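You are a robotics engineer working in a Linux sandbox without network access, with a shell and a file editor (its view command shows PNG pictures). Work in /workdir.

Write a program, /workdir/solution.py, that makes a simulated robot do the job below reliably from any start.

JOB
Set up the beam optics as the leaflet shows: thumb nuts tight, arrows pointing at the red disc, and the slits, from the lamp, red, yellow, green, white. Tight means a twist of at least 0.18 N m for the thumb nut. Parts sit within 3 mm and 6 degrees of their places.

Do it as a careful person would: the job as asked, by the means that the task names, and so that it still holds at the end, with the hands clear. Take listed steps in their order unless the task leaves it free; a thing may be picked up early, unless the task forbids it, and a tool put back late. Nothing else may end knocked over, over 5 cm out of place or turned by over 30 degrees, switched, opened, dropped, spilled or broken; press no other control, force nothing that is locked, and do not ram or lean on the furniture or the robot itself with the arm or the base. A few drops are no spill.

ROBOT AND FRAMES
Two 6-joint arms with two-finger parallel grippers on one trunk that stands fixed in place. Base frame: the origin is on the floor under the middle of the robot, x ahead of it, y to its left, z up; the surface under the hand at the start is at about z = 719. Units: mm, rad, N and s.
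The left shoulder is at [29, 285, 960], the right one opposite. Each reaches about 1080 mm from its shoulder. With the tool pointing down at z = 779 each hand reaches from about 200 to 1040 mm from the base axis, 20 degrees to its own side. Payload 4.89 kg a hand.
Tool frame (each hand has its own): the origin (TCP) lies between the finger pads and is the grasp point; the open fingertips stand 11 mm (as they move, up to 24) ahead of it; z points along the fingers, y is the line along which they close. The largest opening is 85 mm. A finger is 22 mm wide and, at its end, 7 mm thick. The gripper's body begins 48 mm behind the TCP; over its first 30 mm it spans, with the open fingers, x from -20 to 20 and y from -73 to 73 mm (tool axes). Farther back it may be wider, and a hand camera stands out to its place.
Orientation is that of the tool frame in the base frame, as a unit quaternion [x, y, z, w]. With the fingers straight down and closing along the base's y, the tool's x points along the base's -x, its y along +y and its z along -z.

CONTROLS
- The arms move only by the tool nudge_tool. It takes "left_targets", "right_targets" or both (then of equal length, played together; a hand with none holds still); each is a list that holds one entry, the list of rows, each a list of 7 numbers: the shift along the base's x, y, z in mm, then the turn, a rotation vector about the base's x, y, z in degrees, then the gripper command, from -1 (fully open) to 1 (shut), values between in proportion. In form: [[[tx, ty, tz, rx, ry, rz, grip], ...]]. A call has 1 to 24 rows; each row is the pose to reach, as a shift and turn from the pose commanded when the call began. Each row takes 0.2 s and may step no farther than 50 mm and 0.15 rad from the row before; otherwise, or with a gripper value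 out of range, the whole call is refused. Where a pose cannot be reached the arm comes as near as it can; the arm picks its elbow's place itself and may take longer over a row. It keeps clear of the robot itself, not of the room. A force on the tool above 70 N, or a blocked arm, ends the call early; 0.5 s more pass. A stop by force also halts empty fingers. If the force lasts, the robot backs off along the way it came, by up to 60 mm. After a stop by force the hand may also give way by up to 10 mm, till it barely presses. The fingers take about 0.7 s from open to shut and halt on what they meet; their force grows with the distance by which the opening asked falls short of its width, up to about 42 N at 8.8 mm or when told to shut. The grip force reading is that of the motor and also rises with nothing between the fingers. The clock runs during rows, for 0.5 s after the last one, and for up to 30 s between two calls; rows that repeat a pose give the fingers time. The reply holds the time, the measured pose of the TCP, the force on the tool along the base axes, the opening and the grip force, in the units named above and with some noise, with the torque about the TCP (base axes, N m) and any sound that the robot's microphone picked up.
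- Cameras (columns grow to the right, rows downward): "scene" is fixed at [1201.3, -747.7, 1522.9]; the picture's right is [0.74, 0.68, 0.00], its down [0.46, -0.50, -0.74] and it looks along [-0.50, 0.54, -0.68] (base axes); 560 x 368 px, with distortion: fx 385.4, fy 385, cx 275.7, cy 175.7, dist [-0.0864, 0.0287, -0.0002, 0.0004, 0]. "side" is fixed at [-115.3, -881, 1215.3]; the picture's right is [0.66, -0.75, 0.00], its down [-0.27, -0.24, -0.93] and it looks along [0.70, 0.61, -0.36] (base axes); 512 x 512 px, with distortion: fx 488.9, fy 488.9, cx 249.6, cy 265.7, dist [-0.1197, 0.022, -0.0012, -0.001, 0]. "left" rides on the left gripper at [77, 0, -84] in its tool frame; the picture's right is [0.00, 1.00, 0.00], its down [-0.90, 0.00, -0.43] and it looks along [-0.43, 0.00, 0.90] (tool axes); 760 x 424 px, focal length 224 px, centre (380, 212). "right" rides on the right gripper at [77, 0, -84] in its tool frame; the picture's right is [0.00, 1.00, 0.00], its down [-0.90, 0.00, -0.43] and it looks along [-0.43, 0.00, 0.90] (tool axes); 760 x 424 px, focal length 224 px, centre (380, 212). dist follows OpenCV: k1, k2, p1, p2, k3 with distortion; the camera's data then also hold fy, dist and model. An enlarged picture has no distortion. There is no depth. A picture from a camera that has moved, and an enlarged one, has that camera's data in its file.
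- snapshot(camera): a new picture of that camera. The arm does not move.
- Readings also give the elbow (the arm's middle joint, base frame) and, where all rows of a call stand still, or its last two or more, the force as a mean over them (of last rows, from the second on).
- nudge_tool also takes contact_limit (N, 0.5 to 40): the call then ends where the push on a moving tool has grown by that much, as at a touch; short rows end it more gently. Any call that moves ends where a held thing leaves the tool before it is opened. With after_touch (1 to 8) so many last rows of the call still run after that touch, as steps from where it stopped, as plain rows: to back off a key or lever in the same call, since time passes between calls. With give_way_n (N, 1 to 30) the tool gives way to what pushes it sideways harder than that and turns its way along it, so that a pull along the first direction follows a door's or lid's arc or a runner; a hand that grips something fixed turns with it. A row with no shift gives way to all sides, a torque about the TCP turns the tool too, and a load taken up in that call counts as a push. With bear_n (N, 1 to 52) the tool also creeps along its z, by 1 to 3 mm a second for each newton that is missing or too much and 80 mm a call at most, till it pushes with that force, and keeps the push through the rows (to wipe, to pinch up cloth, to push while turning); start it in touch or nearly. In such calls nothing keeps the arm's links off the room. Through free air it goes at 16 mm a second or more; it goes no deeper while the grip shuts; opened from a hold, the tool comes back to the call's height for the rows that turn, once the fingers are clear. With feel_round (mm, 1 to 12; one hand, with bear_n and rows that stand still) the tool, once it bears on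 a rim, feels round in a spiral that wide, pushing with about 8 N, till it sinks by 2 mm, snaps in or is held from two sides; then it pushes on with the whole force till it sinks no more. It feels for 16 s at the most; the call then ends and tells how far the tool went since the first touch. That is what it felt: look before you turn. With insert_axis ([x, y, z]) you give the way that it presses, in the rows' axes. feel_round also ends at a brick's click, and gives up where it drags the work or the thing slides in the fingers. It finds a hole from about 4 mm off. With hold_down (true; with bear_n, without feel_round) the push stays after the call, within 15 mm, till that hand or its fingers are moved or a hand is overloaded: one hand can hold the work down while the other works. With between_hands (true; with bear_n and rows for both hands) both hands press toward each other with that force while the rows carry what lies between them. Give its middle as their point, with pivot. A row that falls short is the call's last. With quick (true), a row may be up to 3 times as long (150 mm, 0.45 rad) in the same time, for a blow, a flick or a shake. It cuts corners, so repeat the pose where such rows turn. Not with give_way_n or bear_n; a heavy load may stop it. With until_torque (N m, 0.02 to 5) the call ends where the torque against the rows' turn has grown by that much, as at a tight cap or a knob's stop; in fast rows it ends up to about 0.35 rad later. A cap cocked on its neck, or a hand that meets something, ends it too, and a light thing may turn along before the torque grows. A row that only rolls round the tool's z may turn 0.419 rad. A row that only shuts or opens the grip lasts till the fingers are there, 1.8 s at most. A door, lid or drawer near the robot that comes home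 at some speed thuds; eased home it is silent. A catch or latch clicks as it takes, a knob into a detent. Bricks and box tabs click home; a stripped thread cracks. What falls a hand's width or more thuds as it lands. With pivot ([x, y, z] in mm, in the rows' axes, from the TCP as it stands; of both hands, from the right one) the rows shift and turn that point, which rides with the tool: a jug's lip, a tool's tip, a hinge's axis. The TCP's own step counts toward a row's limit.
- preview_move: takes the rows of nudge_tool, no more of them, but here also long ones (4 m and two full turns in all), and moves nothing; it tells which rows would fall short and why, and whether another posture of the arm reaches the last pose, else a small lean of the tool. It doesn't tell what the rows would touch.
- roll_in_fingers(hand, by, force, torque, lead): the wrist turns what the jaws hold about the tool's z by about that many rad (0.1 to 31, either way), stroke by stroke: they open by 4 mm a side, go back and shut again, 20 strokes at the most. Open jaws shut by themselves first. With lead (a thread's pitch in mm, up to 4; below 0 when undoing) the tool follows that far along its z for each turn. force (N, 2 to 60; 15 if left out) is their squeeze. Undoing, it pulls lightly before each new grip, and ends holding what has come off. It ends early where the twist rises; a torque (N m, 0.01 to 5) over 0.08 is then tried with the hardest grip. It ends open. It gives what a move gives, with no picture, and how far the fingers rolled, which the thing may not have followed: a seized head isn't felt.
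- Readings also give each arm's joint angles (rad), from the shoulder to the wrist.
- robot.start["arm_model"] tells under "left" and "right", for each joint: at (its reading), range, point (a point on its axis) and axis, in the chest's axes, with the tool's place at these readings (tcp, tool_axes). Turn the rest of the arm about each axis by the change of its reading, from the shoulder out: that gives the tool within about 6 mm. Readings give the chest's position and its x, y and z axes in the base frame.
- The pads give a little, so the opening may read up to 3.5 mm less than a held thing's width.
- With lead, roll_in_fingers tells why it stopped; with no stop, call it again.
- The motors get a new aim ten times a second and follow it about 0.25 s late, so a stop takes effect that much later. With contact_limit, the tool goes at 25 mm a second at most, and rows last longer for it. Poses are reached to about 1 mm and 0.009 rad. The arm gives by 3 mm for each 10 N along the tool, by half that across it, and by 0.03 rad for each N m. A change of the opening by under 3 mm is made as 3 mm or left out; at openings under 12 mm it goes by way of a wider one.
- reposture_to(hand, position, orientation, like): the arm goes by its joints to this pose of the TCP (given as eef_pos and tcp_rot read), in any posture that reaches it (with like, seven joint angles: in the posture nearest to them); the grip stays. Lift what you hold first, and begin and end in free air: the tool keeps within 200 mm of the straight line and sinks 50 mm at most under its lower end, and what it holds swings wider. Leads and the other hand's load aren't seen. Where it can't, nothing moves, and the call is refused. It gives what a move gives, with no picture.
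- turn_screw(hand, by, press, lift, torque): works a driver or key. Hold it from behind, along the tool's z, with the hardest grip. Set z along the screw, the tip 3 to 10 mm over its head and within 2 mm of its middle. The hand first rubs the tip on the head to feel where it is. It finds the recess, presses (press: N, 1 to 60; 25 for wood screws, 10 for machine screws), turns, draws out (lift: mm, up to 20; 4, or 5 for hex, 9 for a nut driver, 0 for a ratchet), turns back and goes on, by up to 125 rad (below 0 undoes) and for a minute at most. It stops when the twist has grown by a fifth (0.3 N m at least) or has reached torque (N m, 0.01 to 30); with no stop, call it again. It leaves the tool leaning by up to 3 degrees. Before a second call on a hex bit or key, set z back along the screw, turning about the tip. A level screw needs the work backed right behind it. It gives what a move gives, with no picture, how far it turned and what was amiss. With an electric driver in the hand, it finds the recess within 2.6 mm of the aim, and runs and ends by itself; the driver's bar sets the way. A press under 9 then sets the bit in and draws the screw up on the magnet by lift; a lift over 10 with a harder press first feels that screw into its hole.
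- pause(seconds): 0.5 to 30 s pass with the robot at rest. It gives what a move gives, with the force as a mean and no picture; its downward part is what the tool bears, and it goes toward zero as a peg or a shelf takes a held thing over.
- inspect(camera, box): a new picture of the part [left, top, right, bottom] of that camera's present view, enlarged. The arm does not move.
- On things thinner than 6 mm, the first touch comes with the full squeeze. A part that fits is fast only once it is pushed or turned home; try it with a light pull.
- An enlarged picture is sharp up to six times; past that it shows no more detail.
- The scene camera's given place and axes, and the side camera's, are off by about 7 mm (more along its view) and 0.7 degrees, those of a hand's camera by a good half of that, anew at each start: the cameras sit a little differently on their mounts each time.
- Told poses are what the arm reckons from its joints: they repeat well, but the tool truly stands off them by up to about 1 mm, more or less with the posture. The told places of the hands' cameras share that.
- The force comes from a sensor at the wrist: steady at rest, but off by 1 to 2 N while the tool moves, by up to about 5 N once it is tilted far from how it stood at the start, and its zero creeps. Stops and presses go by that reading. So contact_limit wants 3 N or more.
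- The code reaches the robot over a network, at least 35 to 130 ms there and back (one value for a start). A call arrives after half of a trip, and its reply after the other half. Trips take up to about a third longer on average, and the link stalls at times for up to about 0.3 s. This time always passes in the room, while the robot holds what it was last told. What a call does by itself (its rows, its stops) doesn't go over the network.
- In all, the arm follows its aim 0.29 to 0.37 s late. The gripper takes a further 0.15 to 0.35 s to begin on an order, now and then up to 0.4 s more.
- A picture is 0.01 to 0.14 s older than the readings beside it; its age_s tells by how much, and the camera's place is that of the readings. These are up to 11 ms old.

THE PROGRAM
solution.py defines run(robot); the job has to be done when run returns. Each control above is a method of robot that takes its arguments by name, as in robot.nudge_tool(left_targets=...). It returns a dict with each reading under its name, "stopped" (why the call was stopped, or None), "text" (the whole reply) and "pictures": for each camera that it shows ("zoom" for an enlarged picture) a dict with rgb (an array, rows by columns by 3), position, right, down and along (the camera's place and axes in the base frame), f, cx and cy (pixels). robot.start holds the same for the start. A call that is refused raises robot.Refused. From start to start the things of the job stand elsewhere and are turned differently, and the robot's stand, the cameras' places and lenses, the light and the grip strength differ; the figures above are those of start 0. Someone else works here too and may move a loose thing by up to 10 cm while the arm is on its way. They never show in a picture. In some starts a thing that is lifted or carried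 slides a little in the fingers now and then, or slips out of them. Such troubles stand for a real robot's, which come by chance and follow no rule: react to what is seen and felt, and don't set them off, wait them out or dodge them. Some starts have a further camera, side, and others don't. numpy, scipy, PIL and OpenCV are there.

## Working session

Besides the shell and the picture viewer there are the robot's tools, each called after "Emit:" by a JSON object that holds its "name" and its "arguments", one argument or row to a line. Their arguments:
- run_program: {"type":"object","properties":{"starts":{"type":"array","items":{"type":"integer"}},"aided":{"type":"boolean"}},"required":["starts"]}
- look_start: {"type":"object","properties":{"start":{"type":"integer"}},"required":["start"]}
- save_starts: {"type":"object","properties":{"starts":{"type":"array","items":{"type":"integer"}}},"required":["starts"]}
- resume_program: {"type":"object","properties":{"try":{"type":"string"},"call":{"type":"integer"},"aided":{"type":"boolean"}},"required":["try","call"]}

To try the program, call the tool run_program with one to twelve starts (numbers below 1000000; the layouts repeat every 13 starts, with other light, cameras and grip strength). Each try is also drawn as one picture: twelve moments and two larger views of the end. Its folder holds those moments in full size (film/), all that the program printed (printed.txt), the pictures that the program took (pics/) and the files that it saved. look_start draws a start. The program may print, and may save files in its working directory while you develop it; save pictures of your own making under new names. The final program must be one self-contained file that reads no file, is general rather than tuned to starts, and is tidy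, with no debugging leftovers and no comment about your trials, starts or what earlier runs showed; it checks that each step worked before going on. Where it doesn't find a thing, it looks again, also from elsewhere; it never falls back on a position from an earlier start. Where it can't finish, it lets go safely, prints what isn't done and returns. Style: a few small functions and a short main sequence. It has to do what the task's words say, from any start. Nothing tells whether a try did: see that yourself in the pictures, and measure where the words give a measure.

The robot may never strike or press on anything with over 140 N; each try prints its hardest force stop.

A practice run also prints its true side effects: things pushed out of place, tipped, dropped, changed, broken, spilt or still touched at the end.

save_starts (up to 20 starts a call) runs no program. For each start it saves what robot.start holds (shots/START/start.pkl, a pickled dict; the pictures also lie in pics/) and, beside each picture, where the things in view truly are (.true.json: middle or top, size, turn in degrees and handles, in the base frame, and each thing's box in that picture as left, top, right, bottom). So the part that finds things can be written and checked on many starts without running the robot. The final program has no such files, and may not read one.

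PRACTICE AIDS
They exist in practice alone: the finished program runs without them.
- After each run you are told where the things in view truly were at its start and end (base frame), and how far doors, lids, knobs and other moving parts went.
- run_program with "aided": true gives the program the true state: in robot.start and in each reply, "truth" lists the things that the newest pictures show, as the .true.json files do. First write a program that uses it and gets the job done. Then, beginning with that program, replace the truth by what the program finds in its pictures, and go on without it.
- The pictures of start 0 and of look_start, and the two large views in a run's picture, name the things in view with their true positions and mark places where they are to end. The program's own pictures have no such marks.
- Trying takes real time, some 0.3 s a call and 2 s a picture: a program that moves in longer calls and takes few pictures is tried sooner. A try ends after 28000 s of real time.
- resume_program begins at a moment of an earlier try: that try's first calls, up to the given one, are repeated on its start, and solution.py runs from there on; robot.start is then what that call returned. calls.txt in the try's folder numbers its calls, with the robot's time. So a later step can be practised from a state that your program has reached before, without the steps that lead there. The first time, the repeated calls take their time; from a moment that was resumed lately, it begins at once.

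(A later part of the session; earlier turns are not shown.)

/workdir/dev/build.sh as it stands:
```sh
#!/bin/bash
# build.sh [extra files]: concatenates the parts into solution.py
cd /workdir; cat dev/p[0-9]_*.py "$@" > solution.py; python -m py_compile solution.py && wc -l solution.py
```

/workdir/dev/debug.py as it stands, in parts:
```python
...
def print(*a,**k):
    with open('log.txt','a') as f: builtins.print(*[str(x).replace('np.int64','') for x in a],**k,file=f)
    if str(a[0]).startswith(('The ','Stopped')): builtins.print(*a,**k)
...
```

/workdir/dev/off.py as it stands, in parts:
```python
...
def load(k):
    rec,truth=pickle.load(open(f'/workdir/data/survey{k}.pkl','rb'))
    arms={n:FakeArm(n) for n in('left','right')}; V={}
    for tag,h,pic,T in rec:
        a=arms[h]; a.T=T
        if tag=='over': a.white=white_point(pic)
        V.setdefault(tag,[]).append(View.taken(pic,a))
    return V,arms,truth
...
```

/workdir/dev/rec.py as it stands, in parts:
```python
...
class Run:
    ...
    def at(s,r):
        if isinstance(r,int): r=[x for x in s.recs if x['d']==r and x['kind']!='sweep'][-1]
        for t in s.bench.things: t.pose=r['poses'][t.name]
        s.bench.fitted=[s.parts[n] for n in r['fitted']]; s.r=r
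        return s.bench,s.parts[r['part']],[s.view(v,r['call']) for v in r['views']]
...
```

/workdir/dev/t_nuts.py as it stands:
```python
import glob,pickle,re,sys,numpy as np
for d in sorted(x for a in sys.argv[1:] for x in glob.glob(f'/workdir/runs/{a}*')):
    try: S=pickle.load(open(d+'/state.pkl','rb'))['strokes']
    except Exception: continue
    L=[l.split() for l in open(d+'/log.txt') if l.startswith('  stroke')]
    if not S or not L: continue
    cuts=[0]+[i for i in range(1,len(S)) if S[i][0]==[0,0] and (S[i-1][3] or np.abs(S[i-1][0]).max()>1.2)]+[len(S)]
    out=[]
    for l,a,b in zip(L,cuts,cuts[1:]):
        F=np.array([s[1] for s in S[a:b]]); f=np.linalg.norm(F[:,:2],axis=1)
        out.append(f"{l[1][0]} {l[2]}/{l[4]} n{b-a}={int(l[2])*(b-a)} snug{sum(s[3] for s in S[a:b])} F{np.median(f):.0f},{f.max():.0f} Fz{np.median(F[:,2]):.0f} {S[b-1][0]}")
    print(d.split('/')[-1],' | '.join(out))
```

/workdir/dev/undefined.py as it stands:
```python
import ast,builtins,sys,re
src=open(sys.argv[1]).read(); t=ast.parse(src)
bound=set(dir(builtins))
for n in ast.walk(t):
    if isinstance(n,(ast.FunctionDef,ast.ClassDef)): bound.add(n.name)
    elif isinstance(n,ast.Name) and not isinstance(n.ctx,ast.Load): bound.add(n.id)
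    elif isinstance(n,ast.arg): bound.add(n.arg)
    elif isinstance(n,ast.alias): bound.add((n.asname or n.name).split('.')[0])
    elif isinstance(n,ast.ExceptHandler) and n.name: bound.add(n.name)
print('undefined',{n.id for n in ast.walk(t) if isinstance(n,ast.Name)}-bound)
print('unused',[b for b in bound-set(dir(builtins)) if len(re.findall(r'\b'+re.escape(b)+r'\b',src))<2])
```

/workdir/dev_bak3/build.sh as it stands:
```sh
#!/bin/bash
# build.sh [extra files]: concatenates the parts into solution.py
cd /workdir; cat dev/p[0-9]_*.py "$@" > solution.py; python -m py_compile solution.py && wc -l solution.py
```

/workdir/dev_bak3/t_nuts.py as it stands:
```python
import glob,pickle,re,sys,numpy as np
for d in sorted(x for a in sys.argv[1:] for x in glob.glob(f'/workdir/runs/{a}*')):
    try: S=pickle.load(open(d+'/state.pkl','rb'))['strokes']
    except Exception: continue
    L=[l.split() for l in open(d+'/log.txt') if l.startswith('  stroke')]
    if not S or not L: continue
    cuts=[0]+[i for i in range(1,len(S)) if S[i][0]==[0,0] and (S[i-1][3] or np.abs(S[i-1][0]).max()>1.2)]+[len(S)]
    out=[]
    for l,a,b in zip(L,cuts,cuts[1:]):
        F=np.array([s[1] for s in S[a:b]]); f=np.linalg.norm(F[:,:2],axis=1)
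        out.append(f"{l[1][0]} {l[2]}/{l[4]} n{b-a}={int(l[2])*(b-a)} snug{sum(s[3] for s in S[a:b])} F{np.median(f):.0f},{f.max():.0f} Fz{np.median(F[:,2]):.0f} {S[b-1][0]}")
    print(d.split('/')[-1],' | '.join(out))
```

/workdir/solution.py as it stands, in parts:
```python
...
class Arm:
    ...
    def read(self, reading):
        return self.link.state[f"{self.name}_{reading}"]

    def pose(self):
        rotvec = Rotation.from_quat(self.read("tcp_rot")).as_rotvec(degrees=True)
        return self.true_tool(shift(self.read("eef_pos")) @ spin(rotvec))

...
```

```bash
cd /workdir; cat dev/p6_plan.py dev/p7_skills.py dev/p8_main.py
```

```text
# ---------------------------------------------------------------- parts and grasps

GAP, TOWARD_CAMERA = 5, np.array([0.6, 0, -0.8])


@dataclass(eq=False)
class Part(Thing):
    """A thing with a seat on a host; it goes down into that by some depth, the last of which may be a thread."""
    host: Thing = None
    seat: np.ndarray = None
    depth: float = 0.0
    thread: float = 0.0

    @property
    def entry(self):
        """The height over its seat below which the seat holds it upright."""
        return max(self.thread + 4.2, self.depth - 7)

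    @cached_property
    def balance(self):
        solids = self.shape.solids
        return np.average([s.corners.mean(0) for s in solids], 0, [ConvexHull(s.corners).volume for s in solids])

    @cached_property
    def grasps(self):
        """Tool poses in the part's frame, the widths that they grip, and how poorly they hold and show it."""
        frames = [spin(yaw * Z) for yaw in range(0, 360, 15 if self.turns == ROUND else 90)]
        frames += [spin(90 * X), spin(-90 * X)]
        offsets = [0, 6, -6] if self.turns == ROUND else [0, 4, -4, 8, -8, 13, -13, 20, -20, 30, -30]
        tips = np.array(list(itertools.product(offsets, [0], np.arange(6, 38, 1.5))))
        pad, found = np.array(list(itertools.product(range(-10, 11, 2), [0], range(-35, 0, 2)))), []
        for frame, pitch in itertools.product(frames, range(0, 360, 15)):
            T = shift(self.balance) @ frame @ spin(pitch * Y)
            seen = Shape(self.shape.solids).moved(inv(T))
            low, high = seen.corners().min(0), seen.corners().max(0)
            width, ends = high[1] - low[1], tips + (0, (low[1] + high[1]) / 2, low[2])
            if width > 74:
                continue
            touching = [seen.distance(ends[:, None] + pad + side * (width / 2 - 1) * Y) < 0 for side in (-1, 1)]
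            areas = 4 * np.min(np.sum(touching, axis=2), axis=0)
            end_on = 2 * max(0, 30 - angle(T[:3, :3] @ TOWARD_CAMERA, Z))
            found += [(T @ shift(end - fingertip(width) * Z), width, 3000 / area + abs(end[0]) / 3 + end_on)
                      for end, area in zip(ends, areas) if area >= 36]
        return [np.array(column) for column in zip(*found)]

    def goal(self, turn=0):
        return self.host.pose @ self.seat @ spin(turn * Z)

    def distrust(self, grasp):
        """Makes a grasp, and those like it, less likely to be picked again."""
        grasps, _, weakness = self.grasps
        off = inv(grasp) @ grasps
        weakness += 25 * ((norm(off[:, :3, 3], axis=1) < 10) & (off[:, 2, 2] > 0.98) & (abs(off[:, 1, 1]) > 0.9))


def kit(rail, scale):
    """The parts in the leaflet's order."""
    def part(name, shape, colour, turns, host, x, z, depth, yaw=0, thread=0):
        seat = shift(x * scale, 0, z * scale) @ spin(yaw * Z)
        return Part(name, shape.moved(scale=scale), colour, turns, None, host, seat, depth * scale, thread * scale)
    blue = part("blue housing", housing_shape(), "blue", 1, rail, -STUD_X - HOLE_X, 0, STUD_TOP)
    orange = part("orange housing", housing_shape(), "orange", 1, rail, STUD_X + HOLE_X, 0, STUD_TOP, 180)
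    nuts = [part(f"thumb nut of the {housing.name}", nut_shape(), "yellow", ROUND, rail, x, TAB, STUD_TOP - TAB, 0, 8)
            for housing, x in ((blue, -STUD_X), (orange, STUD_X))]
    collimators = [part(f"collimator of the {housing.name}", collimator_shape(), "yellow", 2, housing, POCKET_X, 19.5, 28)
                   for housing in (blue, orange)]
    cards = [part(f"{colour} slit card", card_shape(slit), colour, 2, housing, SLOT_X[slot], 19.5, 28)
             for colour, slit, housing, slot in (("red", 1.9, blue, 0), ("yellow", 0.9, blue, 1),
                                                 ("white", 3.8, orange, 0), ("green", 0.4, orange, 1))]
    lamp = part("lamp", lamp_shape(), "yellow", 1, rail, -SOCKET_X, 2, 11)
    sensor = part("sensor", lamp_shape(), "teal", 1, rail, SOCKET_X, 2, 11, 180)
    table = part("sample table", table_shape(), "white", ROUND, rail, 0, 1, 11)
    disc = part("red disc", disc_shape(), "red", ROUND, table, 0, 20.5, 4.5)
    return [blue, orange, *nuts, *collimators, *cards, lamp, sensor, table, disc]


Move = namedtuple("Move", "cost arm grasp width goal final")


def grasp_costs(arm, part, T, terrain, wanted=True):
    """What speaks against each grasp of a part in a pose."""
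    grasps, widths, weakness = part.grasps
    tools, costs = T @ grasps, np.full(len(grasps), np.inf)
    lean, ground = np.degrees(np.arccos(np.clip(-tools[:, 2, 2], -1, 1))), part.at(T).corners()[:, 2].min()
    for width in np.unique(widths.round()):
        some = np.flatnonzero((widths.round() == width) & (lean < 62) & wanted)
        lowest = (tools[some, 2, :3] @ hand_shape(width).corners().T).min(1) + tools[some, 2, 3]
        some = some[(lowest > ground + 1.2) & arm.reaches(tools[some]) & arm.reaches(shift(0, 0, 50) @ tools[some])]
        costs[some] = (weakness[some] + (lean[some] / 10) ** 2 + lean[some] / 5 + abs(arm.roll(tools[some])) / 30
                       + 150 / (np.minimum(*arm.slack(tools[some])) + 10))
        for margin, cost in ((8, 5), (4, 15), (2, 60), (0, np.inf)):
            shut, opened = (terrain.clears(arm, tools[some], width + gaps, margin) for gaps in (-5, 2 * GAP))
            some = some[~(shut & opened)]
            costs[some] += cost
    return costs


def steadiness(part, T):
    """The least slope of the table at which a part in a pose would tip over."""
    corners = part.at(T).corners() - apply(T, part.balance)
    foot = corners[corners[:, 2] < corners[:, 2].min() + 0.7]
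    return (foot @ polygon(1, 0, sides=12).T).max(0).min() / -foot[0, 2]


def first_move(bench, part, stops):
    """The first move of the cheapest way to a part's seat, putting it down in up to two of some poses.
    Where there is no room for the fingers lower down, it may be let go half way in."""
    terrain, (grasps, widths, _) = bench.terrain(part), part.grasps
    ends = list(itertools.product({2, max(2, part.entry - 8)}, range(0, 360, max(30, 360 // part.turns))))
    seats = [shift(0, 0, height) @ part.goal(turn) for height, turn in ends]
    taking, *placing = ([grasp_costs(arm, part, T, terrain) for arm in bench.arms] for T in [part.pose] + seats + stops)
    stopping = np.array([np.inf] * len(seats) + [50 + 10 / steadiness(part, T) for T in stops])[:, None, None]
    onward = np.array([5 * (height - 2) for height, _ in ends] + [np.inf] * len(stops))[:, None, None]
    for _ in range(2):
        onward = np.minimum(onward, stopping + (placing + (placing + onward).min(0)).min((1, 2), keepdims=True))
    costs = placing + onward + taking
    goal, arm, grasp = np.unravel_index(costs.argmin(), costs.shape)
    return Move(costs.min(), bench.arms[arm], grasps[grasp], widths[grasp], (seats + stops)[goal], goal < len(seats))


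def plan(bench, part):
    """The next move for a part: to its seat if that is easy, or else maybe to a free spot first."""
    if part.turns == ROUND:
        part.pose = min((part.pose @ spin(turn * Z) for turn in range(0, 360, 5)), key=lambda T: T[2, 0])
    move = first_move(bench, part, [])
    if move.cost > 200:
        print(f"  direct {move.cost:.0f}")  # DEBUG
        stops = [T for T in resting(part, free_spot(bench), 30) if steadiness(part, T) > 0.12]
        move = first_move(bench, part, stops)
        if np.isinf(move.cost):
            bench.relief[:] = 0  # a rim may have been a shadow; the fingers will feel it if it wasn't
            move = first_move(bench, part, stops)
    if np.isinf(move.cost):
        raise Trouble("no way to grip it was found")
    return move


def best_stroke(bench, nut):
    """The arm and the grasp that turn a nut best, and by how many degrees at a time: less where the tool leans."""
    terrain, (grasps, widths, _), strokes = bench.terrain(nut), nut.grasps, []
    for arm in bench.arms:
        worst = np.zeros(len(grasps))
        for turn in range(0, 181, 15):
            stretched = np.maximum(35 - arm.slack(nut.goal(-turn) @ grasps)[0], 0)
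            leaning = (3 * turn + 12 * stretched) * norm(grasps[:, :2, 2], axis=1)
            worst = np.maximum(worst, leaning + grasp_costs(arm, nut, nut.goal(-turn), terrain, np.isfinite(worst)))
            strokes.append((worst.min() + 9000 / turn if turn > 30 else np.inf, arm, worst.argmin(), turn))
    cost, arm, grasp, turn = min(strokes, key=first)
    if np.isinf(cost):
        raise Trouble("no way to turn it was found")
    return arm, grasps[grasp], widths[grasp], turn


# ---------------------------------------------------------------- handling

TIGHT = 0.22


def seated(bench, part, views, height):
    """Whether some views show a part in its seat, or no more than some height over it."""
    if norm(part.middle() - part.middle(part.goal())) > 45:
        return False
    track(bench, part.host, views, 0.52)
    off, axes = part.middle() - part.middle(part.goal()), (inv(part.goal()) @ part.pose)[:3]
    print("  seated?", off.round(1), round(angle(axes[:, 2], Z), 1), HOST)  # DEBUG
    return (norm(off[:2]) < 2.7 and off[2] < 2.2 + height and angle(axes[:, 2], Z) < 4.5
            and (part.turns > 1 or angle(axes[:, 0], X) < 5))


def squeeze(arm, width):
    if abs(arm.grip(width - 10) + 1 - width) > 3.5:
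        print("  opening", arm.read("opening"), "for", round(width, 1))  # DEBUG
        raise Trouble("the fingers did not close on it")


def take(bench, part, move):
    """Grips a part and lifts it, after a last look from just above."""
    arm, across = move.arm, (part.pose @ move.grasp)[:3, 1]
    above = shift((np.ptp(part.at().corners()[:, 2]) / 2 + 30) * unit(Z - across[2] * across))
    arm.asked = move.width + 2 * GAP
    bench.go(arm, above @ part.pose @ move.grasp)
    seen = polished(part, part.pose, [arm.picture(part.middle(), part.radius + 10)], bench.others(part), ON_TABLE)
    print(f"  take {arm.name} {'' if move.final else 'STAGE '}cost {move.cost:.0f} w {move.width:.0f} lean {angle((part.pose @ move.grasp)[:3, 2], -Z):.0f}/{angle((move.goal @ move.grasp)[:3, 2], -Z):.0f} like {seen.likeness:.2f}", (part.middle(seen.pose) - part.middle()).round(1))  # DEBUG
    if seen.likeness < 0.4:
        raise Trouble("it was no longer there")
    part.pose, grasp = seen.pose, seen.pose @ move.grasp
    arm.move(above @ grasp)
    if arm.move(grasp, 3, contact_limit=4):
        short = arm.pose()[2, 3] - grasp[2, 3]
        print("  touched", round(short, 1), arm.read("contact_force"))  # DEBUG
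        if short > 4:
            raise Trouble("the fingers met something")
        arm.move(shift(0, 0, short + 2) @ grasp)
    squeeze(arm, move.width)
    arm.load = part
    arm.move(shift(0, 0, 25) @ arm.pose(), 7)


def load_view(arm):
    return arm.picture(arm.load.middle() - 15 * Z, arm.load.radius + 25)


def held_match(arm, T, view, cover):
    """A pose of the load fitted to a view, with how many of its edge samples are borne out, and how many could be."""
    axes = np.kron(np.eye(2), arm.pose()[:3, :3])
    T = fit(arm.load.shape, T, [view], (3, 3, 2, 2, 1.5, 1, 0.7), cover, axes @ BETWEEN_PADS @ axes.T)
    return T, *support(arm.load.at(T), [view], cover)


def in_hand(arm, view, cover):
    """The pose of the load, which may have slid or swivelled between the pads."""
    part, tool, matches = arm.load, arm.pose(), []
    pinch = apply(tool, (fingertip(arm.read("opening")) - 6) * Z)
    for drop, swivel in itertools.product((0, 5, 10, -5), sorted(range(-42, 43, 7), key=abs)):
        T, found, count = held_match(arm, shift(0, 0, -drop) @ spin(swivel * tool[:3, 1], pinch) @ part.pose, view, cover)
        matches.append(Match(found - (0.5 if drop or swivel else 0.4) * count, found / (count + 20), T))
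    best = max(matches, key=first)
    print(f"  in hand {best.likeness:.2f}{'' if best is matches[0] else ' SLID'}", (best.pose - part.pose)[:3, 3].round(1), turn_between(part.pose, best.pose).round(1), end=" ")  # DEBUG
    dump(view, [part.at(best.pose), part.host.at()], part.name)  # DEBUG
    if best.likeness < 0.3:
        raise Trouble("it was not seen in the fingers")
    return best.pose


def align(bench, arm, seat):
    """Holds the load just over a seat on its host, going by pictures that show them both."""
    part = arm.load
    for _ in range(3):
        start, view = arm.pose(), load_view(arm)
        record("align", bench, part, [view], arm)  # DEBUG
        part.pose = in_hand(arm, view, Shape(bench.others(part).solids))
        track(bench, part.host, [view], 0.35)
        print("host", HOST)  # DEBUG
        inside, over = (arm.bringing(shift(0, 0, z) @ part.host.pose @ seat) for z in (part.entry + 1, part.depth + 5))
        if not bench.terrain(part).clears(arm, inside[None], arm.read("opening"), 0):
            raise Trouble("it has turned too far in the fingers")
        arm.move(over, 6)
        if norm((arm.pose() - start)[:3, 3]) < 1.5:
            break


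def unmoved(bench, arm):
    """Whether the load still sits in the fingers as it did, and has not given way to what it met."""
    record("inseat", bench, arm.load, [], arm)  # DEBUG
    T, found, count = held_match(arm, arm.load.pose, load_view(arm), Shape(bench.others(arm.load).solids))
    if found < 0.8 * count or angle(T[:3, 2], Z) > 5: print(f"  inseat {found}/{count} {angle(T[:3, 2], Z):.0f}")  # DEBUG
    return found > 0.7 * count - 2 and angle(T[:3, 2], Z) < 12


def insert(bench, arm, goal):
    """Lowers the load into its seat, and feels round for the way in if it lands on the rim."""
    def height():
        return (part.pose - part.goal())[2, 3]
    part, seat = arm.load, inv(arm.load.host.pose) @ goal
    bench.go(arm, arm.bringing(shift(0, 0, part.depth + 20) @ goal))
    for _ in range(3):
        align(bench, arm, seat)
        arm.move(arm.bringing(shift(0, 0, -6) @ part.host.pose @ seat), 1.8, contact_limit=6)
        print("  down", (part.pose - part.goal())[:3, 3].round(1))  # DEBUG
        if height() > part.entry - 1:
            arm.play([arm.pose()] * 3, bear_n=9, feel_round=4, insert_axis=[0, 0, -1])
            print("  FEEL", (part.pose - part.goal())[:3, 3].round(1))  # DEBUG
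        if height() < part.entry and unmoved(bench, arm):
            return
        arm.move(shift(0, 0, part.depth + 20 - height()) @ arm.pose(), 5)
    raise Trouble("it did not go in")


def set_down(bench, arm, tool):
    bench.go(arm, shift(0, 0, 35) @ tool)
    arm.move(shift(0, 0, -8) @ tool, 2, contact_limit=4)


def let_go(arm, width):
    arm.load = None
    arm.grip(width + 2 * GAP)
    arm.move(shift(0, 0, 40) @ arm.pose(), 8)


def carry(bench, part, move):
    """Makes a planned move. A part that can't be brought to its goal is put back."""
    arm, origin = move.arm, part.pose
    try:
        take(bench, part, move)
        if move.final:
            insert(bench, arm, move.goal)
        else:
            set_down(bench, arm, move.goal @ move.grasp)
    except Trouble:
        part.distrust(move.grasp)
        if arm.load:
            set_down(bench, arm, origin @ move.grasp)
        raise
    finally:
        if not arm.load:
            part.pose = placed(part.pose, [*part.pose[:2, 3], origin[2, 3]])
        let_go(arm, move.width)


def twist_held(arm, axis, unloaded):
    """Turns a gripped nut on in small steps. Gives the most torque that it stood with the hand at rest."""
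    torques = []
    while len(torques) < 8 and max(torques, default=0) < 1.5 * TIGHT:
        arm.play([spin(-4 * Z, axis) @ arm.pose()] * 2)
        force, moment = arm.wrench() - unloaded
        torques.append((moment + np.cross((arm.pose()[:3, 3] - axis) / 1000, force))[2])
    print("  torques", np.round(torques, 2))  # DEBUG
    return max(torques)


def tighten(bench, nut):
    """Runs a nut down its stud stroke by stroke, until it takes a good deal more than the twist asked for."""
    arm, grasp, width, stroke = best_stroke(bench, nut)
    start, axis, snug = nut.goal() @ grasp, nut.goal()[:3, 3], False
    print(f"  stroke {arm.name} {stroke} lean {angle(start[:3, 2], -Z):.0f}")  # DEBUG
    arm.asked = width + 2 * GAP
    bench.go(arm, shift(0, 0, 40) @ start)
    try:
        if arm.move(start, 3, contact_limit=5):
            raise Trouble("the fingers met something")
        for _ in range(4000 // stroke):
            arm.move(start)
            unloaded = arm.wrench()
            squeeze(arm, width)
            if snug and twist_held(arm, axis, unloaded) > TIGHT:
                print("  tight after", _ * stroke, (axis - nut.goal()[:3, 3]).round(1))  # DEBUG
                nut.pose = nut.goal()
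                return
            rows = [shift(0, 0, -turn / 360) @ spin(-turn * Z, axis) @ start for turn in np.arange(7.5, stroke + 1, 7.5)]
            e0 = (arm.pose() - start)[:3, 3].round(1).tolist()  # DEBUG
            snug = not snug and arm.play(rows, until_torque=0.14)
            STROKES.append(((axis - nut.goal()[:3, 3])[:2].round(1).tolist(), arm.read("contact_force"), arm.read("moment")[2], bool(snug), e0, (arm.pose() - rows[-1])[:3, 3].round(1).tolist(), float(unloaded[1, 2])))  # DEBUG
            strained = arm.wrench()
            arm.grip(width + 2 * GAP)
            toward_stud = 0.1 * (strained - arm.wrench())[0] * (1, 1, 0)
            start, axis = shift(toward_stud) @ start, axis + toward_stud
            reached = np.argmin([norm(turn_between(arm.pose(), T)) for T in rows])
            arm.play(rows[reached::-2] + [start] * 2, quick=True)
        raise Trouble("it did not get tight")
    finally:
        let_go(arm, width)


# ---------------------------------------------------------------- the job

def get_bearings(bench):
    """Finds the rail, the leaflet and the loose things. Gives the parts in the leaflet's order."""
    bench.rail = calibrate(bench, find_rail(bench))
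    parts, spare = kit(bench.rail, bench.scale), Thing("spare card", card_shape(1).moved(scale=bench.scale), "purple", 2)
    bench.things = [bench.rail, find_leaflet(bench), spare, *parts]
    survey(bench)
    return parts


def install(bench, part):
    """Moves a part until it is seen in its seat, and tightens it if it is a nut."""
    print(part.name, bench.link.state["clock"], round(time.process_time()))  # DEBUG
    loose, bench.fitted = part.thread, [other for other in bench.fitted if other is not part]
    for _ in range(10):
        try:
            if not seated(bench, part, locate(bench, part), loose):
                loose = part.thread
                carry(bench, part, plan(bench, part))
            elif loose:
                tighten(bench, part)
                loose = 0
            else:
                part.pose = part.goal()
                bench.fitted.append(part)
                return
        except Trouble as trouble:
            print(f"The {part.name}: {trouble}.")
            bench.setbacks += 1
    raise Trouble(f"the {part.name} could not be fitted")


def stand_back(bench):
    for arm in bench.arms:
        try:
            bench.park(arm)
        except Trouble as trouble:
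            print(f"On its way back, {trouble}.")


def run(robot):
    bench, parts = Bench(robot), []
    BENCH[:] = [bench]  # DEBUG
    try:
        parts = get_bearings(bench)
        closely_packed = [part for part in parts if part.host in parts[:2]]
        for part in parts + closely_packed:  # these are checked once more, as fitting one may stir the next
            install(bench, part)
        print("The beam optics are set up.")
    except Trouble as trouble:
        left = ", ".join(part.name for part in parts if part not in bench.fitted)
        print(f"Stopped, as {trouble}. Not done: {left or 'everything'}.")
    stand_back(bench)
```

```bash
cd /workdir; cat dev/rec.py; dev/build.sh dev/debug.py; python dev/undefined.py solution.py; cat > /tmp/s1.py <<'E'
exec(open('/workdir/dev/rec.py').read())
R=Run('021_start81')
b,p,views=R.at(5)
print(b.arms[0].pose().round(1), b.arms[0].camera.round(1))
E
python /tmp/s1.py
```

```text
"""offline access to a run's records"""
import glob,json,pickle,sys,time
for _f in sorted(glob.glob('/workdir/dev/p[0-9]_*.py')):
    exec(compile(''.join(l if '# DEBUG' not in l else '\n' for l in open(_f)),_f,'exec'))
np.set_printoptions(precision=2,suppress=True,linewidth=200); cv2.setNumThreads(1)
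class FR:
    Refused=KeyError
    start=pickle.load(open(sorted(glob.glob('/workdir/shots/*/start.pkl'))[0],'rb'))
class Run:
    def __init__(s,tag):
        s.dir=glob.glob(f'/workdir/runs/{tag}')[0]; s.st=pickle.load(open(s.dir+'/state.pkl','rb')); s.recs,s.calls=pickle.load(open(s.dir+'/records.pkl','rb'))
        b=s.bench=Bench(FR); b.scale,b.level=s.st['scale'],s.st['level']
        b.rail=Thing('rail',rail_shape().moved(scale=b.scale),'dark',2,s.st['rail']); s.parts={p.name:p for p in kit(b.rail,b.scale)}
        b.things=[b.rail,Thing('leaflet',leaflet_shape().moved(scale=b.scale),'printed'),Thing('spare card',card_shape(1).moved(scale=b.scale),'purple',2),*s.parts.values()]
        for a,m,w in zip(b.arms,s.st['mounts'],s.st['white']): a.mount,a.white=m,w
        for a,q in zip(b.arms,s.st.get('bends',(0,0))): a.bend=q
        s.pics=[(f[:-5],json.load(open(f))) for f in sorted(glob.glob(s.dir+'/pics/*zoom.json'),key=lambda f:int(f.split('/')[-1].split('_')[0]))]
    def view(s,v,call):
        pose,f,c,hand=v; n=sum(k[0]=='inspect' for k in s.calls[:call])
        _,name,a=min(((abs(a.true_camera(camera_pose(j))-pose).max(),name,a) for name,j in s.pics[max(0,n-30):n][::-1] for a in s.bench.arms),key=first)
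        assert _<.3,_
        return View(cv2.GaussianBlur(np.float32(cv2.imread(name+'.png')[:,:,::-1]/a.white),(0,0),.8),pose,f,c,Shape([Solid(h) for h in hand]))
    def at(s,r):
        if isinstance(r,int): r=[x for x in s.recs if x['d']==r and x['kind']!='sweep'][-1]
        for t in s.bench.things: t.pose=r['poses'][t.name]
        s.bench.fitted=[s.parts[n] for n in r['fitted']]; s.r=r
        return s.bench,s.parts[r['part']],[s.view(v,r['call']) for v in r['views']]
def draw(v,shapes,cover=Shape()):
    im=np.uint8(np.clip(v.image[:,:,::-1],0,255)).copy()
    for sh,col in zip(shapes,[(255,0,255),(0,255,0),(0,255,255)]*9):
        for p in v.trace(sh,cover)[1]: cv2.circle(im,tuple((p*16).astype(int)),14,col,-1,cv2.LINE_AA,4)
    return im
def drawsup(v,shape,cover):
    im=np.uint8(np.clip(v.image[:,:,::-1],0,255)).copy(); P,N=v.matches(shape,.8,cover); ok=N.any(1)&(abs(((P-v.eye)*N).sum(1))<.8)
    for p,o in zip(v.pixels(P),ok): cv2.circle(im,tuple((p*16).astype(int)),18,(0,255,0) if o else (255,0,255),-1,cv2.LINE_AA,4)
    return im
def mont(ims,cols,out='/tmp/m.png',sc=1):
    h=max(i.shape[0] for i in ims); w=max(i.shape[1] for i in ims); M=np.zeros((-(-len(ims)//cols)*h,cols*w,3),np.uint8)
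    for k,i in enumerate(ims): M[k//cols*h:][:i.shape[0],k%cols*w:k%cols*w+i.shape[1]]=i if i.ndim==3 else i[...,None]
    cv2.imwrite(out,cv2.resize(M,None,fx=sc,fy=sc,interpolation=cv2.INTER_AREA))
def relief(b,part,views):
    spot=np.append(part.middle()[:2],b.level); b.relief[:]=0; b.note(ridges(views,spot,part.radius+50,b.others()))
    flat=views[0].flattened(shift(spot+10*Z),90,.5); g=flat.at_height(np.indices(flat.image.shape[:2]).T,b.level+10); h=b.terrain(part).heights[cells(g)]-b.level
    im=draw(flat,[part.at()]); col=cv2.applyColorMap(np.uint8(np.clip(h*8,0,255)),cv2.COLORMAP_JET); im[h>1]=col[h>1]; return im,h
1603 solution.py
undefined set()
unused ['__add__', '__call__']
[[  -1.     0.     0.   532.6]
 [   0.     1.     0.   175.2]
 [  -0.     0.    -1.  1026.5]
 [   0.     0.     0.     1. ]] [[ -0.   -0.9  -0.4  78. ]
 [  1.   -0.    0.   -0.4]
 [ -0.   -0.4   0.9 -83.8]
 [  0.    0.    0.    1. ]]
```

Emit:
{"name": "run_program", "arguments": {
  "starts": [98,99]
}}

```text
start 98: the program ran to its end; ended at 1845 s after 823 calls; force stops 0; side effects: none; picture: runs/027_start98/film.png
truly, at the start (base frame, mm): optics rail middle [839.0, 64.0, 737.0], turned -82.0 degrees; blue slit housing middle [476.0, 316.0, 745.0], turned 51.0 degrees; collimator block middle [561.0, 444.0, 738.0], turned 46.0 degrees; orange slit housing middle [955.0, -434.0, 737.0], turned -82.0 degrees; collimator block middle [761.0, 35.0, 738.0], turned -96.0 degrees; green slit card middle [538.0, -235.0, 721.0], turned 119.0 degrees; red slit card middle [699.0, -510.0, 721.0], turned 3.0 degrees; white slit card middle [755.0, -44.0, 721.0], turned -17.0 degrees; yellow slit card middle [989.0, -177.0, 721.0], turned -116.0 degrees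; setting lamp middle [718.0, 560.0, 744.0], turned 32.0 degrees; light sensor middle [641.0, -265.0, 755.0], turned 24.0 degrees; sample table middle [759.0, -345.0, 728.0], turned -43.0 degrees; test disc middle [867.0, 470.0, 726.0], turned 67.0 degrees; thumb nut middle [624.0, 207.0, 736.0], turned 9.0 degrees; thumb nut middle [633.0, -21.0, 727.0], turned 4.0 degrees; parts board middle [822.0, 398.0, 720.0], turned -79.0 degrees
truly, at the end (base frame, mm): optics rail middle [839.0, 64.0, 737.0], turned -82.0 degrees; blue slit housing middle [824.0, 178.0, 757.0], turned -82.0 degrees; collimator block middle [818.0, 226.0, 777.0], turned 97.0 degrees; orange slit housing middle [854.0, -51.0, 757.0], turned 97.0 degrees; collimator block middle [860.0, -99.0, 777.0], turned -83.0 degrees; green slit card middle [853.0, -48.0, 778.0], turned -83.0 degrees; red slit card middle [821.0, 199.0, 778.0], turned 98.0 degrees; white slit card middle [856.0, -72.0, 778.0], turned -83.0 degrees; yellow slit card middle [824.0, 175.0, 778.0], turned 98.0 degrees; setting lamp middle [810.0, 281.0, 765.0], turned -82.0 degrees; light sensor middle [868.0, -153.0, 765.0], turned 98.0 degrees; sample table middle [838.0, 63.0, 747.0], turned 137.0 degrees; test disc middle [838.0, 63.0, 761.0], turned 35.0 degrees; thumb nut middle [830.0, 130.0, 754.0], turned 59.0 degrees; thumb nut middle [847.0, -3.0, 754.0], turned -24.0 degrees
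The beam optics are set up.

start 99: the program ran to its end; ended at 1803 s after 793 calls; force stops 0; side effects: none; picture: runs/027_start99/film.png
truly, at the start (base frame, mm): optics rail middle [898.0, -108.0, 743.0], turned -90.0 degrees; blue slit housing middle [680.0, -39.0, 743.0], turned -9.0 degrees; collimator block middle [816.0, -174.0, 744.0], turned -52.0 degrees; orange slit housing middle [719.0, -422.0, 753.0], turned -155.0 degrees; collimator block middle [648.0, 77.0, 744.0], turned 17.0 degrees; green slit card middle [694.0, -655.0, 724.0], turned 143.0 degrees; red slit card middle [809.0, -280.0, 728.0], turned -120.0 degrees; white slit card middle [998.0, -612.0, 724.0], turned 171.0 degrees; yellow slit card middle [603.0, -620.0, 724.0], turned 79.0 degrees; setting lamp middle [906.0, 256.0, 761.0], turned 37.0 degrees; light sensor middle [904.0, -509.0, 768.0], turned 31.0 degrees; sample table middle [553.0, -515.0, 731.0], turned 79.0 degrees; test disc middle [935.0, 357.0, 724.0], turned -158.0 degrees; thumb nut middle [784.0, -25.0, 730.0], turned -97.0 degrees; thumb nut middle [674.0, -123.0, 730.0], turned 102.0 degrees; parts board middle [736.0, 189.0, 723.0], turned -89.0 degrees
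truly, at the end (base frame, mm): optics rail middle [898.0, -108.0, 743.0], turned -90.0 degrees; blue slit housing middle [899.0, 21.0, 765.0], turned -90.0 degrees; collimator block middle [897.0, -292.0, 787.0], turned -89.0 degrees; orange slit housing middle [897.0, -237.0, 765.0], turned 90.0 degrees; collimator block middle [900.0, 75.0, 787.0], turned 89.0 degrees; green slit card middle [897.0, -235.0, 789.0], turned -90.0 degrees; red slit card middle [900.0, 45.0, 789.0], turned 90.0 degrees; white slit card middle [897.0, -262.0, 789.0], turned 90.0 degrees; yellow slit card middle [899.0, 18.0, 789.0], turned 90.0 degrees; setting lamp middle [901.0, 138.0, 775.0], turned -90.0 degrees; light sensor middle [897.0, -354.0, 775.0], turned 90.0 degrees; sample table middle [898.0, -108.0, 754.0], turned 110.0 degrees; test disc middle [897.0, -108.0, 769.0], turned -156.0 degrees; thumb nut middle [898.0, -183.0, 762.0], turned -26.0 degrees; thumb nut middle [899.0, -33.0, 762.0], turned -123.0 degrees
The green slit card: it was no longer there.
The beam optics are set up.
```

```bash
cd /workdir; python dev/brief.py 027 | cut -c1-260 | head -90; python dev/t_nuts.py 027 | cut -c1-220; python - <<'E'
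import pickle,glob
for f in sorted(glob.glob('/workdir/runs/027*/state.pkl')):
    s=pickle.load(open(f,'rb')); print(f,s['bends'],s['scale'],s['rail'][:3,3])
E
```

```text
== 027_start98
sweep sensor ['0.65 d1 [641 -265 756] tilt 1', '0.38 d1 [861 -166 779] tilt 145'] | sweep spare card ['0.64 d1 [739 -440 746] tilt 3', '0.65 d1 [738 -442 745] tilt 6'] | sweep thumb nut of the orange housing ['0.62 d1 [633 -21 727] tilt 92']
blue housing 169: L17(7/0) | v1 | ok
orange housing 259: R19(0/0) | v1 | ok
nut blue 328: L50(1/0) | v6 | ok | T0.2 | T0.19 | T0.21 | T0.22 | ok
nut orange housing 682: R115(46/45) | v7 | ok | T0.24 | ok
collimator blue 983: L18(0/0) | v0 | ok
collimator orange housing 1045: R19(0/0) | v-0 | ok
red 1108: Rs257(1/0) | L139(60/30) | v0 | ok
yellow 1223: R150(45/45) | v0 | ok
white 1301: Rs249(1/0) | L137(60/30) | v-0 | ok
green 1427: L147(45/45) | v-0 | ok
lamp 1503: L12(0/0) | v-0 | ok
sensor 1562: take right cost 14 w 41 lean 0/0 like 0.62 [0.1 0.4 0.1] | v1 | ok
sample table 1620: R46(5/15) | v-1 | ok
red disc 1700: L81(16/0) | v-0 | ok
collimator blue 1752: ok
collimator orange housing 1763: ok
red 1779: ok
yellow 1798: ok
white 1811: ok
green 1827: ok | !!The beam optics are set  | real 2022 cpu 369
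== 027_start99

blue housing 168: L29(15/15) | v1 | ok
orange housing 267: R14(0/0) | v1 | ok
nut blue 332: R50(14/15) | v7 | ok | T0.42 | ok
nut orange housing 644: R38(1/0) | v6 | ok | T0.39 | ok
collimator blue 901: L22(0/0) | v0 | ok
collimator orange housing 964: R15(0/0) | v3 | inseat 51/68 2 | ok
red 1023: Rs268(7/0) | R122(30/60) | v1 | ok
yellow 1138: R122(31/60) | v1 | ok
white 1204: R237(31/60) | H0.74S(z-4,4deg) | v24 | F7 | ok
green 1282: take right cost 230 w 31 lean 30/60 like 0.00 [-0.1 5.7 -0] | !! it was no longer there. | ex 0.00 d45 [694 -656 724] tilt 91 | sweep green slit card ['0.86 d46 [620 -632 725] tilt 90'] | ex 0.91 d46 [621 -632 725] tilt 90 | Rs240(1/0) | R127(60/30
lamp 1452: L17(0/0) | H0.87S(z-5,0deg) | v-1 | seated? [1.6 0.3 -0.3] 0.4 [2367, 2696, [0.3, -0.4, -0.2], 0.3]
sensor 1517: R16(0/0) | v0 | ok
sample table 1578: R32(1/0) | v-0 | ok
red disc 1638: L146(29/30) | v-0 | ok
collimator blue 1706: ok
collimator orange housing 1724: ok
red 1742: ok
yellow 1759: ok
white 1770: ok
green 1787: ok | !!The beam optics are set  | real 1881 cpu 320
027_start98 l 180/0 n20=3600 snug4 F1,6 Fz0 [-0.6, -0.5] | r 180/0 n14=2520 snug1 F4,7 Fz1 [-0.3, -0.4]
027_start99 r 105/15 n20=2100 snug1 F3,9 Fz0 [0.5, 0.6] | r 180/0 n12=2160 snug1 F3,6 Fz0 [0.5, -0.7]
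/workdir/runs/027_start98/state.pkl [np.float64(0.021871417448557258), np.float64(-0.03965688556862687)] 0.9321119491251623 [838.5147717   63.91598478 735.50388015]
/workdir/runs/027_start99/state.pkl [np.float64(0.015332251278847303), np.float64(0.025747107815822522)] 1.0463610248947166 [ 897.38331125 -108.38065081  741.05573612]
```

View /workdir/runs/027_start99/film.png

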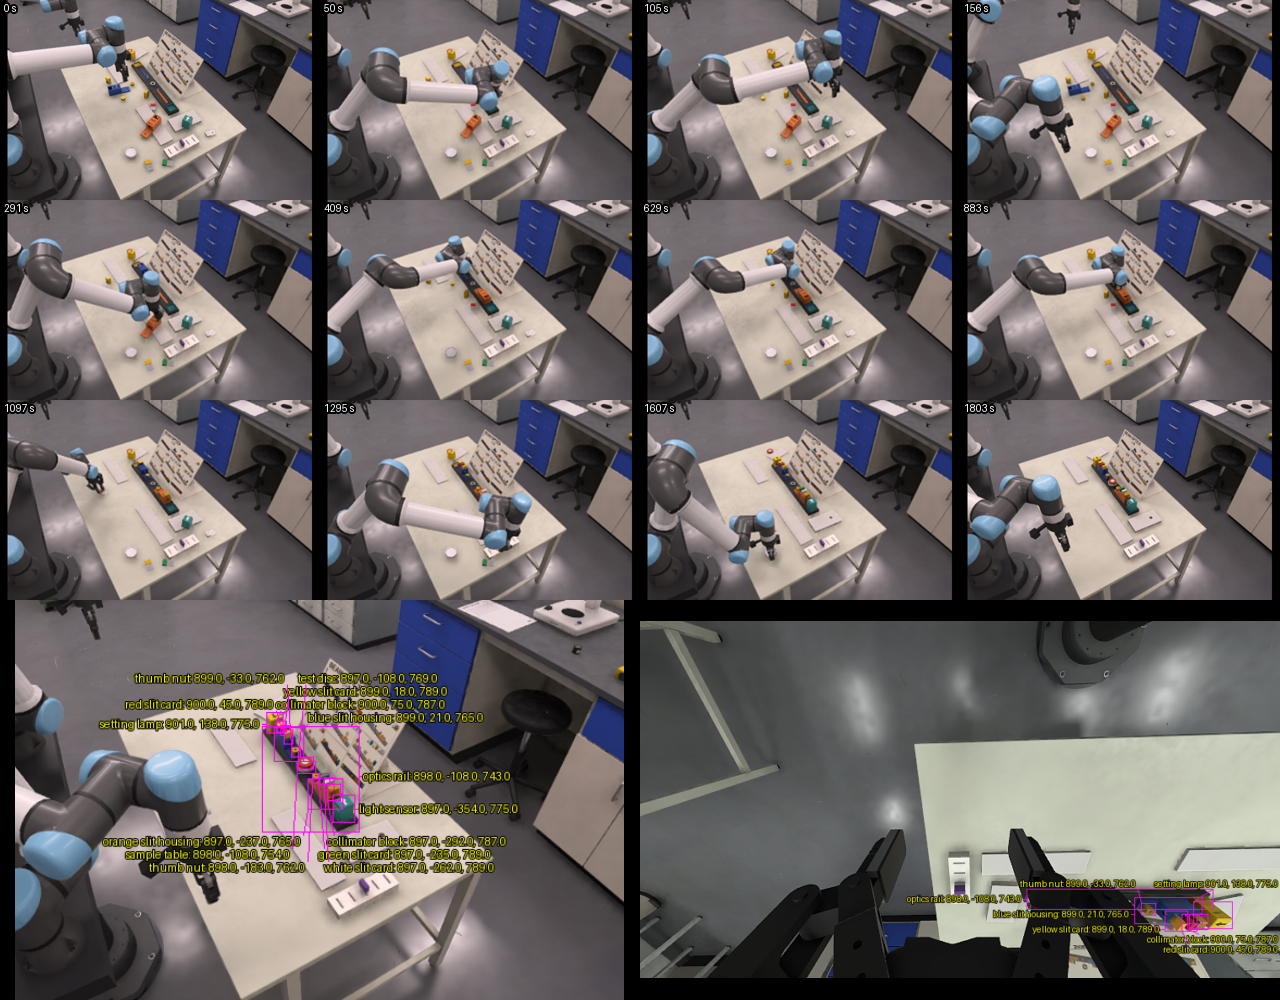

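```bash
cd /workdir; grep -n -E "torques|stroke|tight after" runs/027_start98/log.txt; python - <<'E'
import pickle,glob
s=pickle.load(open('/workdir/runs/027_start98/state.pkl','rb'))
for x in s['strokes']: print(x)
E
grep -h -E "torques" runs/0[12]*/log.txt | tail -70
```

```text
29:  stroke left 180 lean 0
30:  torques [0.16 0.19 0.14 0.2  0.13 0.09 0.08 0.09]
31:  torques [0.14 0.15 0.19 0.19 0.13 0.12 0.06 0.1 ]
32:  torques [0.15 0.13 0.21 0.18 0.1  0.11 0.08 0.08]
33:  torques [0.11 0.1  0.17 0.22 0.19 0.08 0.09 0.07]
34:  tight after 3600 [-0.5 -0.5  0. ]
46:  stroke right 180 lean 0
47:  torques [0.15 0.08 0.12 0.15 0.21 0.24 0.13 0.13]
48:  tight after 2520 [-0.2 -0.4  0. ]
([0.0, 0.0], [-1.5, -2.1, 3.2], 0.03, False, [-0.3, -0.3, 0.5], [-0.3, -0.6, 0.5], 0.03)
([-0.2, -0.2], [0.3, 0.4, 0.1], -0.02, False, [-0.2, -0.3, -0.4], [0.1, 0.3, -0.2], 0.0)
([-0.2, -0.2], [-0.1, 0.8, 0.3], 0.03, False, [-0.2, 0.1, -0.0], [0.0, 0.1, -0.0], 0.0)
([-0.2, -0.2], [-0.4, 0.3, 0.3], 0.02, False, [-0.2, 0.6, 0.1], [-0.2, -0.9, -0.0], 0.0)
([-0.3, -0.2], [-3.8, 1.9, 0.2], 0.04, False, [-0.2, -0.2, -0.2], [-0.1, 0.1, -0.1], 0.0)
([-0.7, -0.1], [5.3, -1.5, 0.2], 0.02, False, [0.2, -0.1, -0.4], [0.2, -0.2, -0.3], 0.01)
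([-0.2, -0.2], [-4.8, -0.3, 2.7], 0.02, False, [-0.4, -0.5, 0.5], [-0.2, -0.2, 0.4], 0.01)
([-0.7, -0.2], [5.6, 0.6, 1.6], 0.02, False, [0.3, -0.1, 0.4], [-0.1, 0.1, 0.3], 0.0)
([-0.1, -0.2], [-1.3, -1.8, 2.8], 0.02, False, [-0.2, 0.1, 0.7], [-0.2, -0.3, 0.7], -0.01)
([-0.3, -0.4], [-0.2, 0.2, 2.5], 0.01, False, [-0.2, -0.5, 0.7], [-0.1, 0.4, 0.7], -0.01)
([-0.3, -0.4], [0.1, 0.2, 0.4], 0.0, False, [-0.2, 0.4, -0.2], [-0.3, 0.0, -0.2], 0.0)
([-0.3, -0.4], [-0.8, -0.1, 0.7], 0.01, False, [-0.2, -0.3, -0.4], [-0.0, 0.2, -0.2], 0.0)
([-0.4, -0.4], [0.5, 0.4, 0.0], 0.0, False, [-0.3, -0.2, -0.1], [-0.2, 0.4, -0.1], -0.01)
([-0.4, -0.4], [0.8, 0.2, 0.1], -0.12, True, [-0.1, 0.1, 0.9], [0.2, -0.1, 0.7], -0.01)
([-0.4, -0.4], [0.0, 0.1, 0.2], 0.1, False, [0.1, 0.1, -0.7], [0.1, 0.1, -0.2], 0.01)
([-0.4, -0.4], [0.6, 0.5, -0.3], -0.17, True, [-0.1, -0.1, -0.4], [-0.2, 0.2, -0.1], 0.0)
([-0.4, -0.3], [-0.6, 0.4, 0.5], 0.09, False, [0.3, 0.4, -0.5], [0.3, 0.4, -0.0], -0.01)
([-0.5, -0.3], [-0.2, -0.6, 0.3], -0.21, True, [0.1, 0.6, -0.0], [-0.2, -0.2, 0.2], 0.0)
([-0.5, -0.4], [-0.9, -0.8, -3.5], 0.07, False, [-0.7, -0.4, -0.5], [-0.7, -0.4, -0.0], -0.01)
([-0.6, -0.5], [0.5, -0.2, 0.0], -0.22, True, [0.1, 0.2, -0.0], [-0.0, -0.0, -0.0], -0.01)
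([0.0, 0.0], [-2.2, -2.7, 3.6], 0.04, False, [0.1, 0.1, 0.7], [0.2, -0.5, 0.7], -0.01)
([-0.2, -0.3], [4.3, -0.5, 0.4], 0.02, False, [0.1, 0.1, 0.1], [0.1, -0.1, 0.1], 0.01)
([0.2, -0.3], [-3.9, 0.4, 0.7], 0.03, False, [-0.3, -0.3, -0.4], [-0.2, 0.5, -0.3], 0.01)
([-0.3, -0.3], [4.2, 0.0, 0.7], 0.03, False, [0.2, 0.3, -0.5], [0.3, -0.3, -0.2], 0.0)
([0.1, -0.3], [0.2, 0.0, 3.2], 0.03, False, [0.1, 0.3, 0.1], [-0.0, -0.3, -0.1], 0.0)
([0.2, -0.4], [0.3, 0.3, 3.4], 0.03, False, [-0.3, 0.2, 0.3], [-0.3, -0.1, 0.4], -0.01)
([0.2, -0.4], [-4.1, 0.6, 2.9], 0.02, False, [-0.2, -0.1, 0.4], [-0.3, 0.4, 0.3], 0.0)
([-0.2, -0.3], [3.9, -0.5, 2.6], 0.02, False, [0.2, -0.3, 0.6], [0.1, 0.5, 0.3], -0.01)
([0.1, -0.4], [0.2, 0.2, 0.8], 0.01, False, [-0.1, 0.1, 0.0], [-0.1, 0.2, 0.0], -0.02)
([0.1, -0.4], [0.6, 0.0, 0.6], 0.03, False, [-0.2, -0.1, 0.0], [-0.2, 0.3, 0.1], -0.01)
([0.1, -0.4], [3.5, 3.2, 0.8], 0.01, False, [-0.2, -0.3, 0.1], [-0.4, 0.5, 0.3], -0.01)
([0.4, -0.1], [-6.7, -2.5, 2.6], 0.02, False, [-0.5, -0.1, 0.5], [-0.4, -0.2, 0.5], 0.0)
([-0.3, -0.4], [0.1, -0.2, 0.4], 0.0, False, [0.2, 0.0, 0.0], [0.3, 0.1, 0.1], -0.01)
([-0.3, -0.4], [0.6, 0.4, 1.5], -0.18, True, [0.1, -0.3, 0.2], [-0.5, 0.4, -0.1], -0.01)
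  torques [0.3  0.25 0.18 0.16 0.07 0.13 0.27 0.23]
  torques [0.24 0.34]
  torques [0.03 0.04 0.04 0.04 0.02 0.03 0.02 0.02]
  torques [0.19 0.2  0.3  0.22 0.18 0.16 0.26 0.33]
  torques [0.25 0.35]
  torques [0.25 0.27 0.24 0.19 0.17 0.17 0.17 0.2 ]
  torques [0.29 0.26 0.24 0.2  0.16 0.17 0.24 0.32]
  torques [0.21 0.25 0.2  0.11 0.12 0.19 0.22 0.29]
  torques [0.23 0.24 0.1  0.13 0.12 0.19 0.25 0.22]
  torques [0.16 0.15 0.09 0.09 0.14 0.22 0.15 0.12]
  torques [0.2  0.18 0.12 0.13 0.18 0.24 0.17 0.12]
  torques [0.2  0.25 0.2  0.16 0.14 0.06 0.01 0.14]
  torques [0.26 0.25 0.2  0.15 0.14 0.14 0.16 0.24]
  torques [0.27 0.18 0.16 0.14 0.14 0.16 0.22 0.19]
  torques [0.16 0.16 0.18 0.26 0.25 0.24 0.18 0.1 ]
  torques [0.23 0.23 0.3  0.19 0.16 0.11 0.12 0.17]
  torques [0.19 0.25 0.18 0.12 0.12 0.11 0.15 0.21]
  torques [0.23 0.26 0.18 0.17 0.14 0.05 0.14 0.21]
  torques [0.23 0.35]
  torques [0.35]
  torques [0.12 0.17 0.25 0.3  0.3  0.17 0.12 0.13]
  torques [0.19 0.19 0.23 0.2  0.1  0.14 0.24 0.25]
  torques [0.16 0.33]
  torques [0.24 0.32 0.26 0.19 0.24 0.35]
  torques [0.19 0.22 0.13 0.12 0.15 0.22 0.26 0.26]
  torques [0.05 0.05 0.03 0.04 0.04 0.02 0.04 0.05]
  torques [0.16 0.21 0.19 0.14 0.17 0.22 0.28 0.19]
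  torques [0.37]
  torques [0.29 0.32 0.29 0.21 0.2  0.09 0.27 0.22]
  torques [0.21 0.33]
  torques [0.26 0.42]
  torques [0.17 0.23 0.23 0.23 0.17 0.21 0.18 0.12]
  torques [0.25 0.22 0.22 0.21 0.15 0.23 0.25 0.23]
  torques [0.19 0.29 0.26 0.19 0.09 0.22 0.32 0.27]
  torques [0.1  0.11 0.2  0.22 0.25 0.26 0.17 0.16]
  torques [0.19 0.11 0.08 0.11 0.18 0.24 0.15 0.13]
  torques [0.18 0.24 0.18 0.13 0.17 0.18 0.23 0.19]
  torques [0.27 0.4 ]
  torques [0.27 0.34]
  torques [0.23 0.3  0.28 0.16 0.2  0.16 0.23 0.27]
  torques [ 0.    0.03  0.02  0.03  0.05  0.06  0.1  -0.02]
  torques [-0.05 -0.07 -0.07 -0.09 -0.09 -0.08 -0.05 -0.2 ]
  torques [ 0.01 -0.04 -0.05 -0.01 -0.06 -0.02 -0.04 -0.03]
  torques [-0.03  0.    0.02  0.01  0.01 -0.04 -0.02 -0.03]
  torques [ 0.01 -0.04 -0.03 -0.06 -0.08 -0.12 -0.06  0.  ]
  torques [ 0.02  0.08  0.   -0.02  0.03 -0.01 -0.04 -0.07]
  torques [ 0.04 -0.02 -0.03 -0.08 -0.01 -0.04 -0.01 -0.02]
  torques [ 0.07  0.04  0.03 -0.03 -0.07 -0.09 -0.04 -0.05]
  torques [0.24 0.28 0.32 0.26 0.16 0.12 0.12 0.22]
  torques [0.35]
  torques [-0.01  0.05  0.04  0.02 -0.05 -0.04 -0.05 -0.1 ]
  torques [-0.    0.   -0.04 -0.05 -0.12 -0.05 -0.12 -0.14]
  torques [ 0.01 -0.    0.02 -0.01 -0.05 -0.07 -0.05 -0.09]
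  torques [0.07 0.1  0.09 0.08 0.11 0.07 0.09 0.09]
  torques [ 0.07  0.03  0.05  0.06  0.03 -0.03  0.02 -0.03]
  torques [-0.02 -0.03 -0.07 -0.06 -0.13 -0.05 -0.13 -0.13]
  torques [ 0.02  0.12  0.08 -0.   -0.05  0.06  0.26  0.13]
  torques [0.17 0.22 0.36]
  torques [0.16 0.19 0.14 0.2  0.13 0.09 0.08 0.09]
  torques [0.14 0.15 0.19 0.19 0.13 0.12 0.06 0.1 ]
  torques [0.15 0.13 0.21 0.18 0.1  0.11 0.08 0.08]
  torques [0.11 0.1  0.17 0.22 0.19 0.08 0.09 0.07]
  torques [0.15 0.08 0.12 0.15 0.21 0.24 0.13 0.13]
  torques [0.21 0.27 0.21 0.24 0.42]
  torques [0.3  0.28 0.23 0.39]
```

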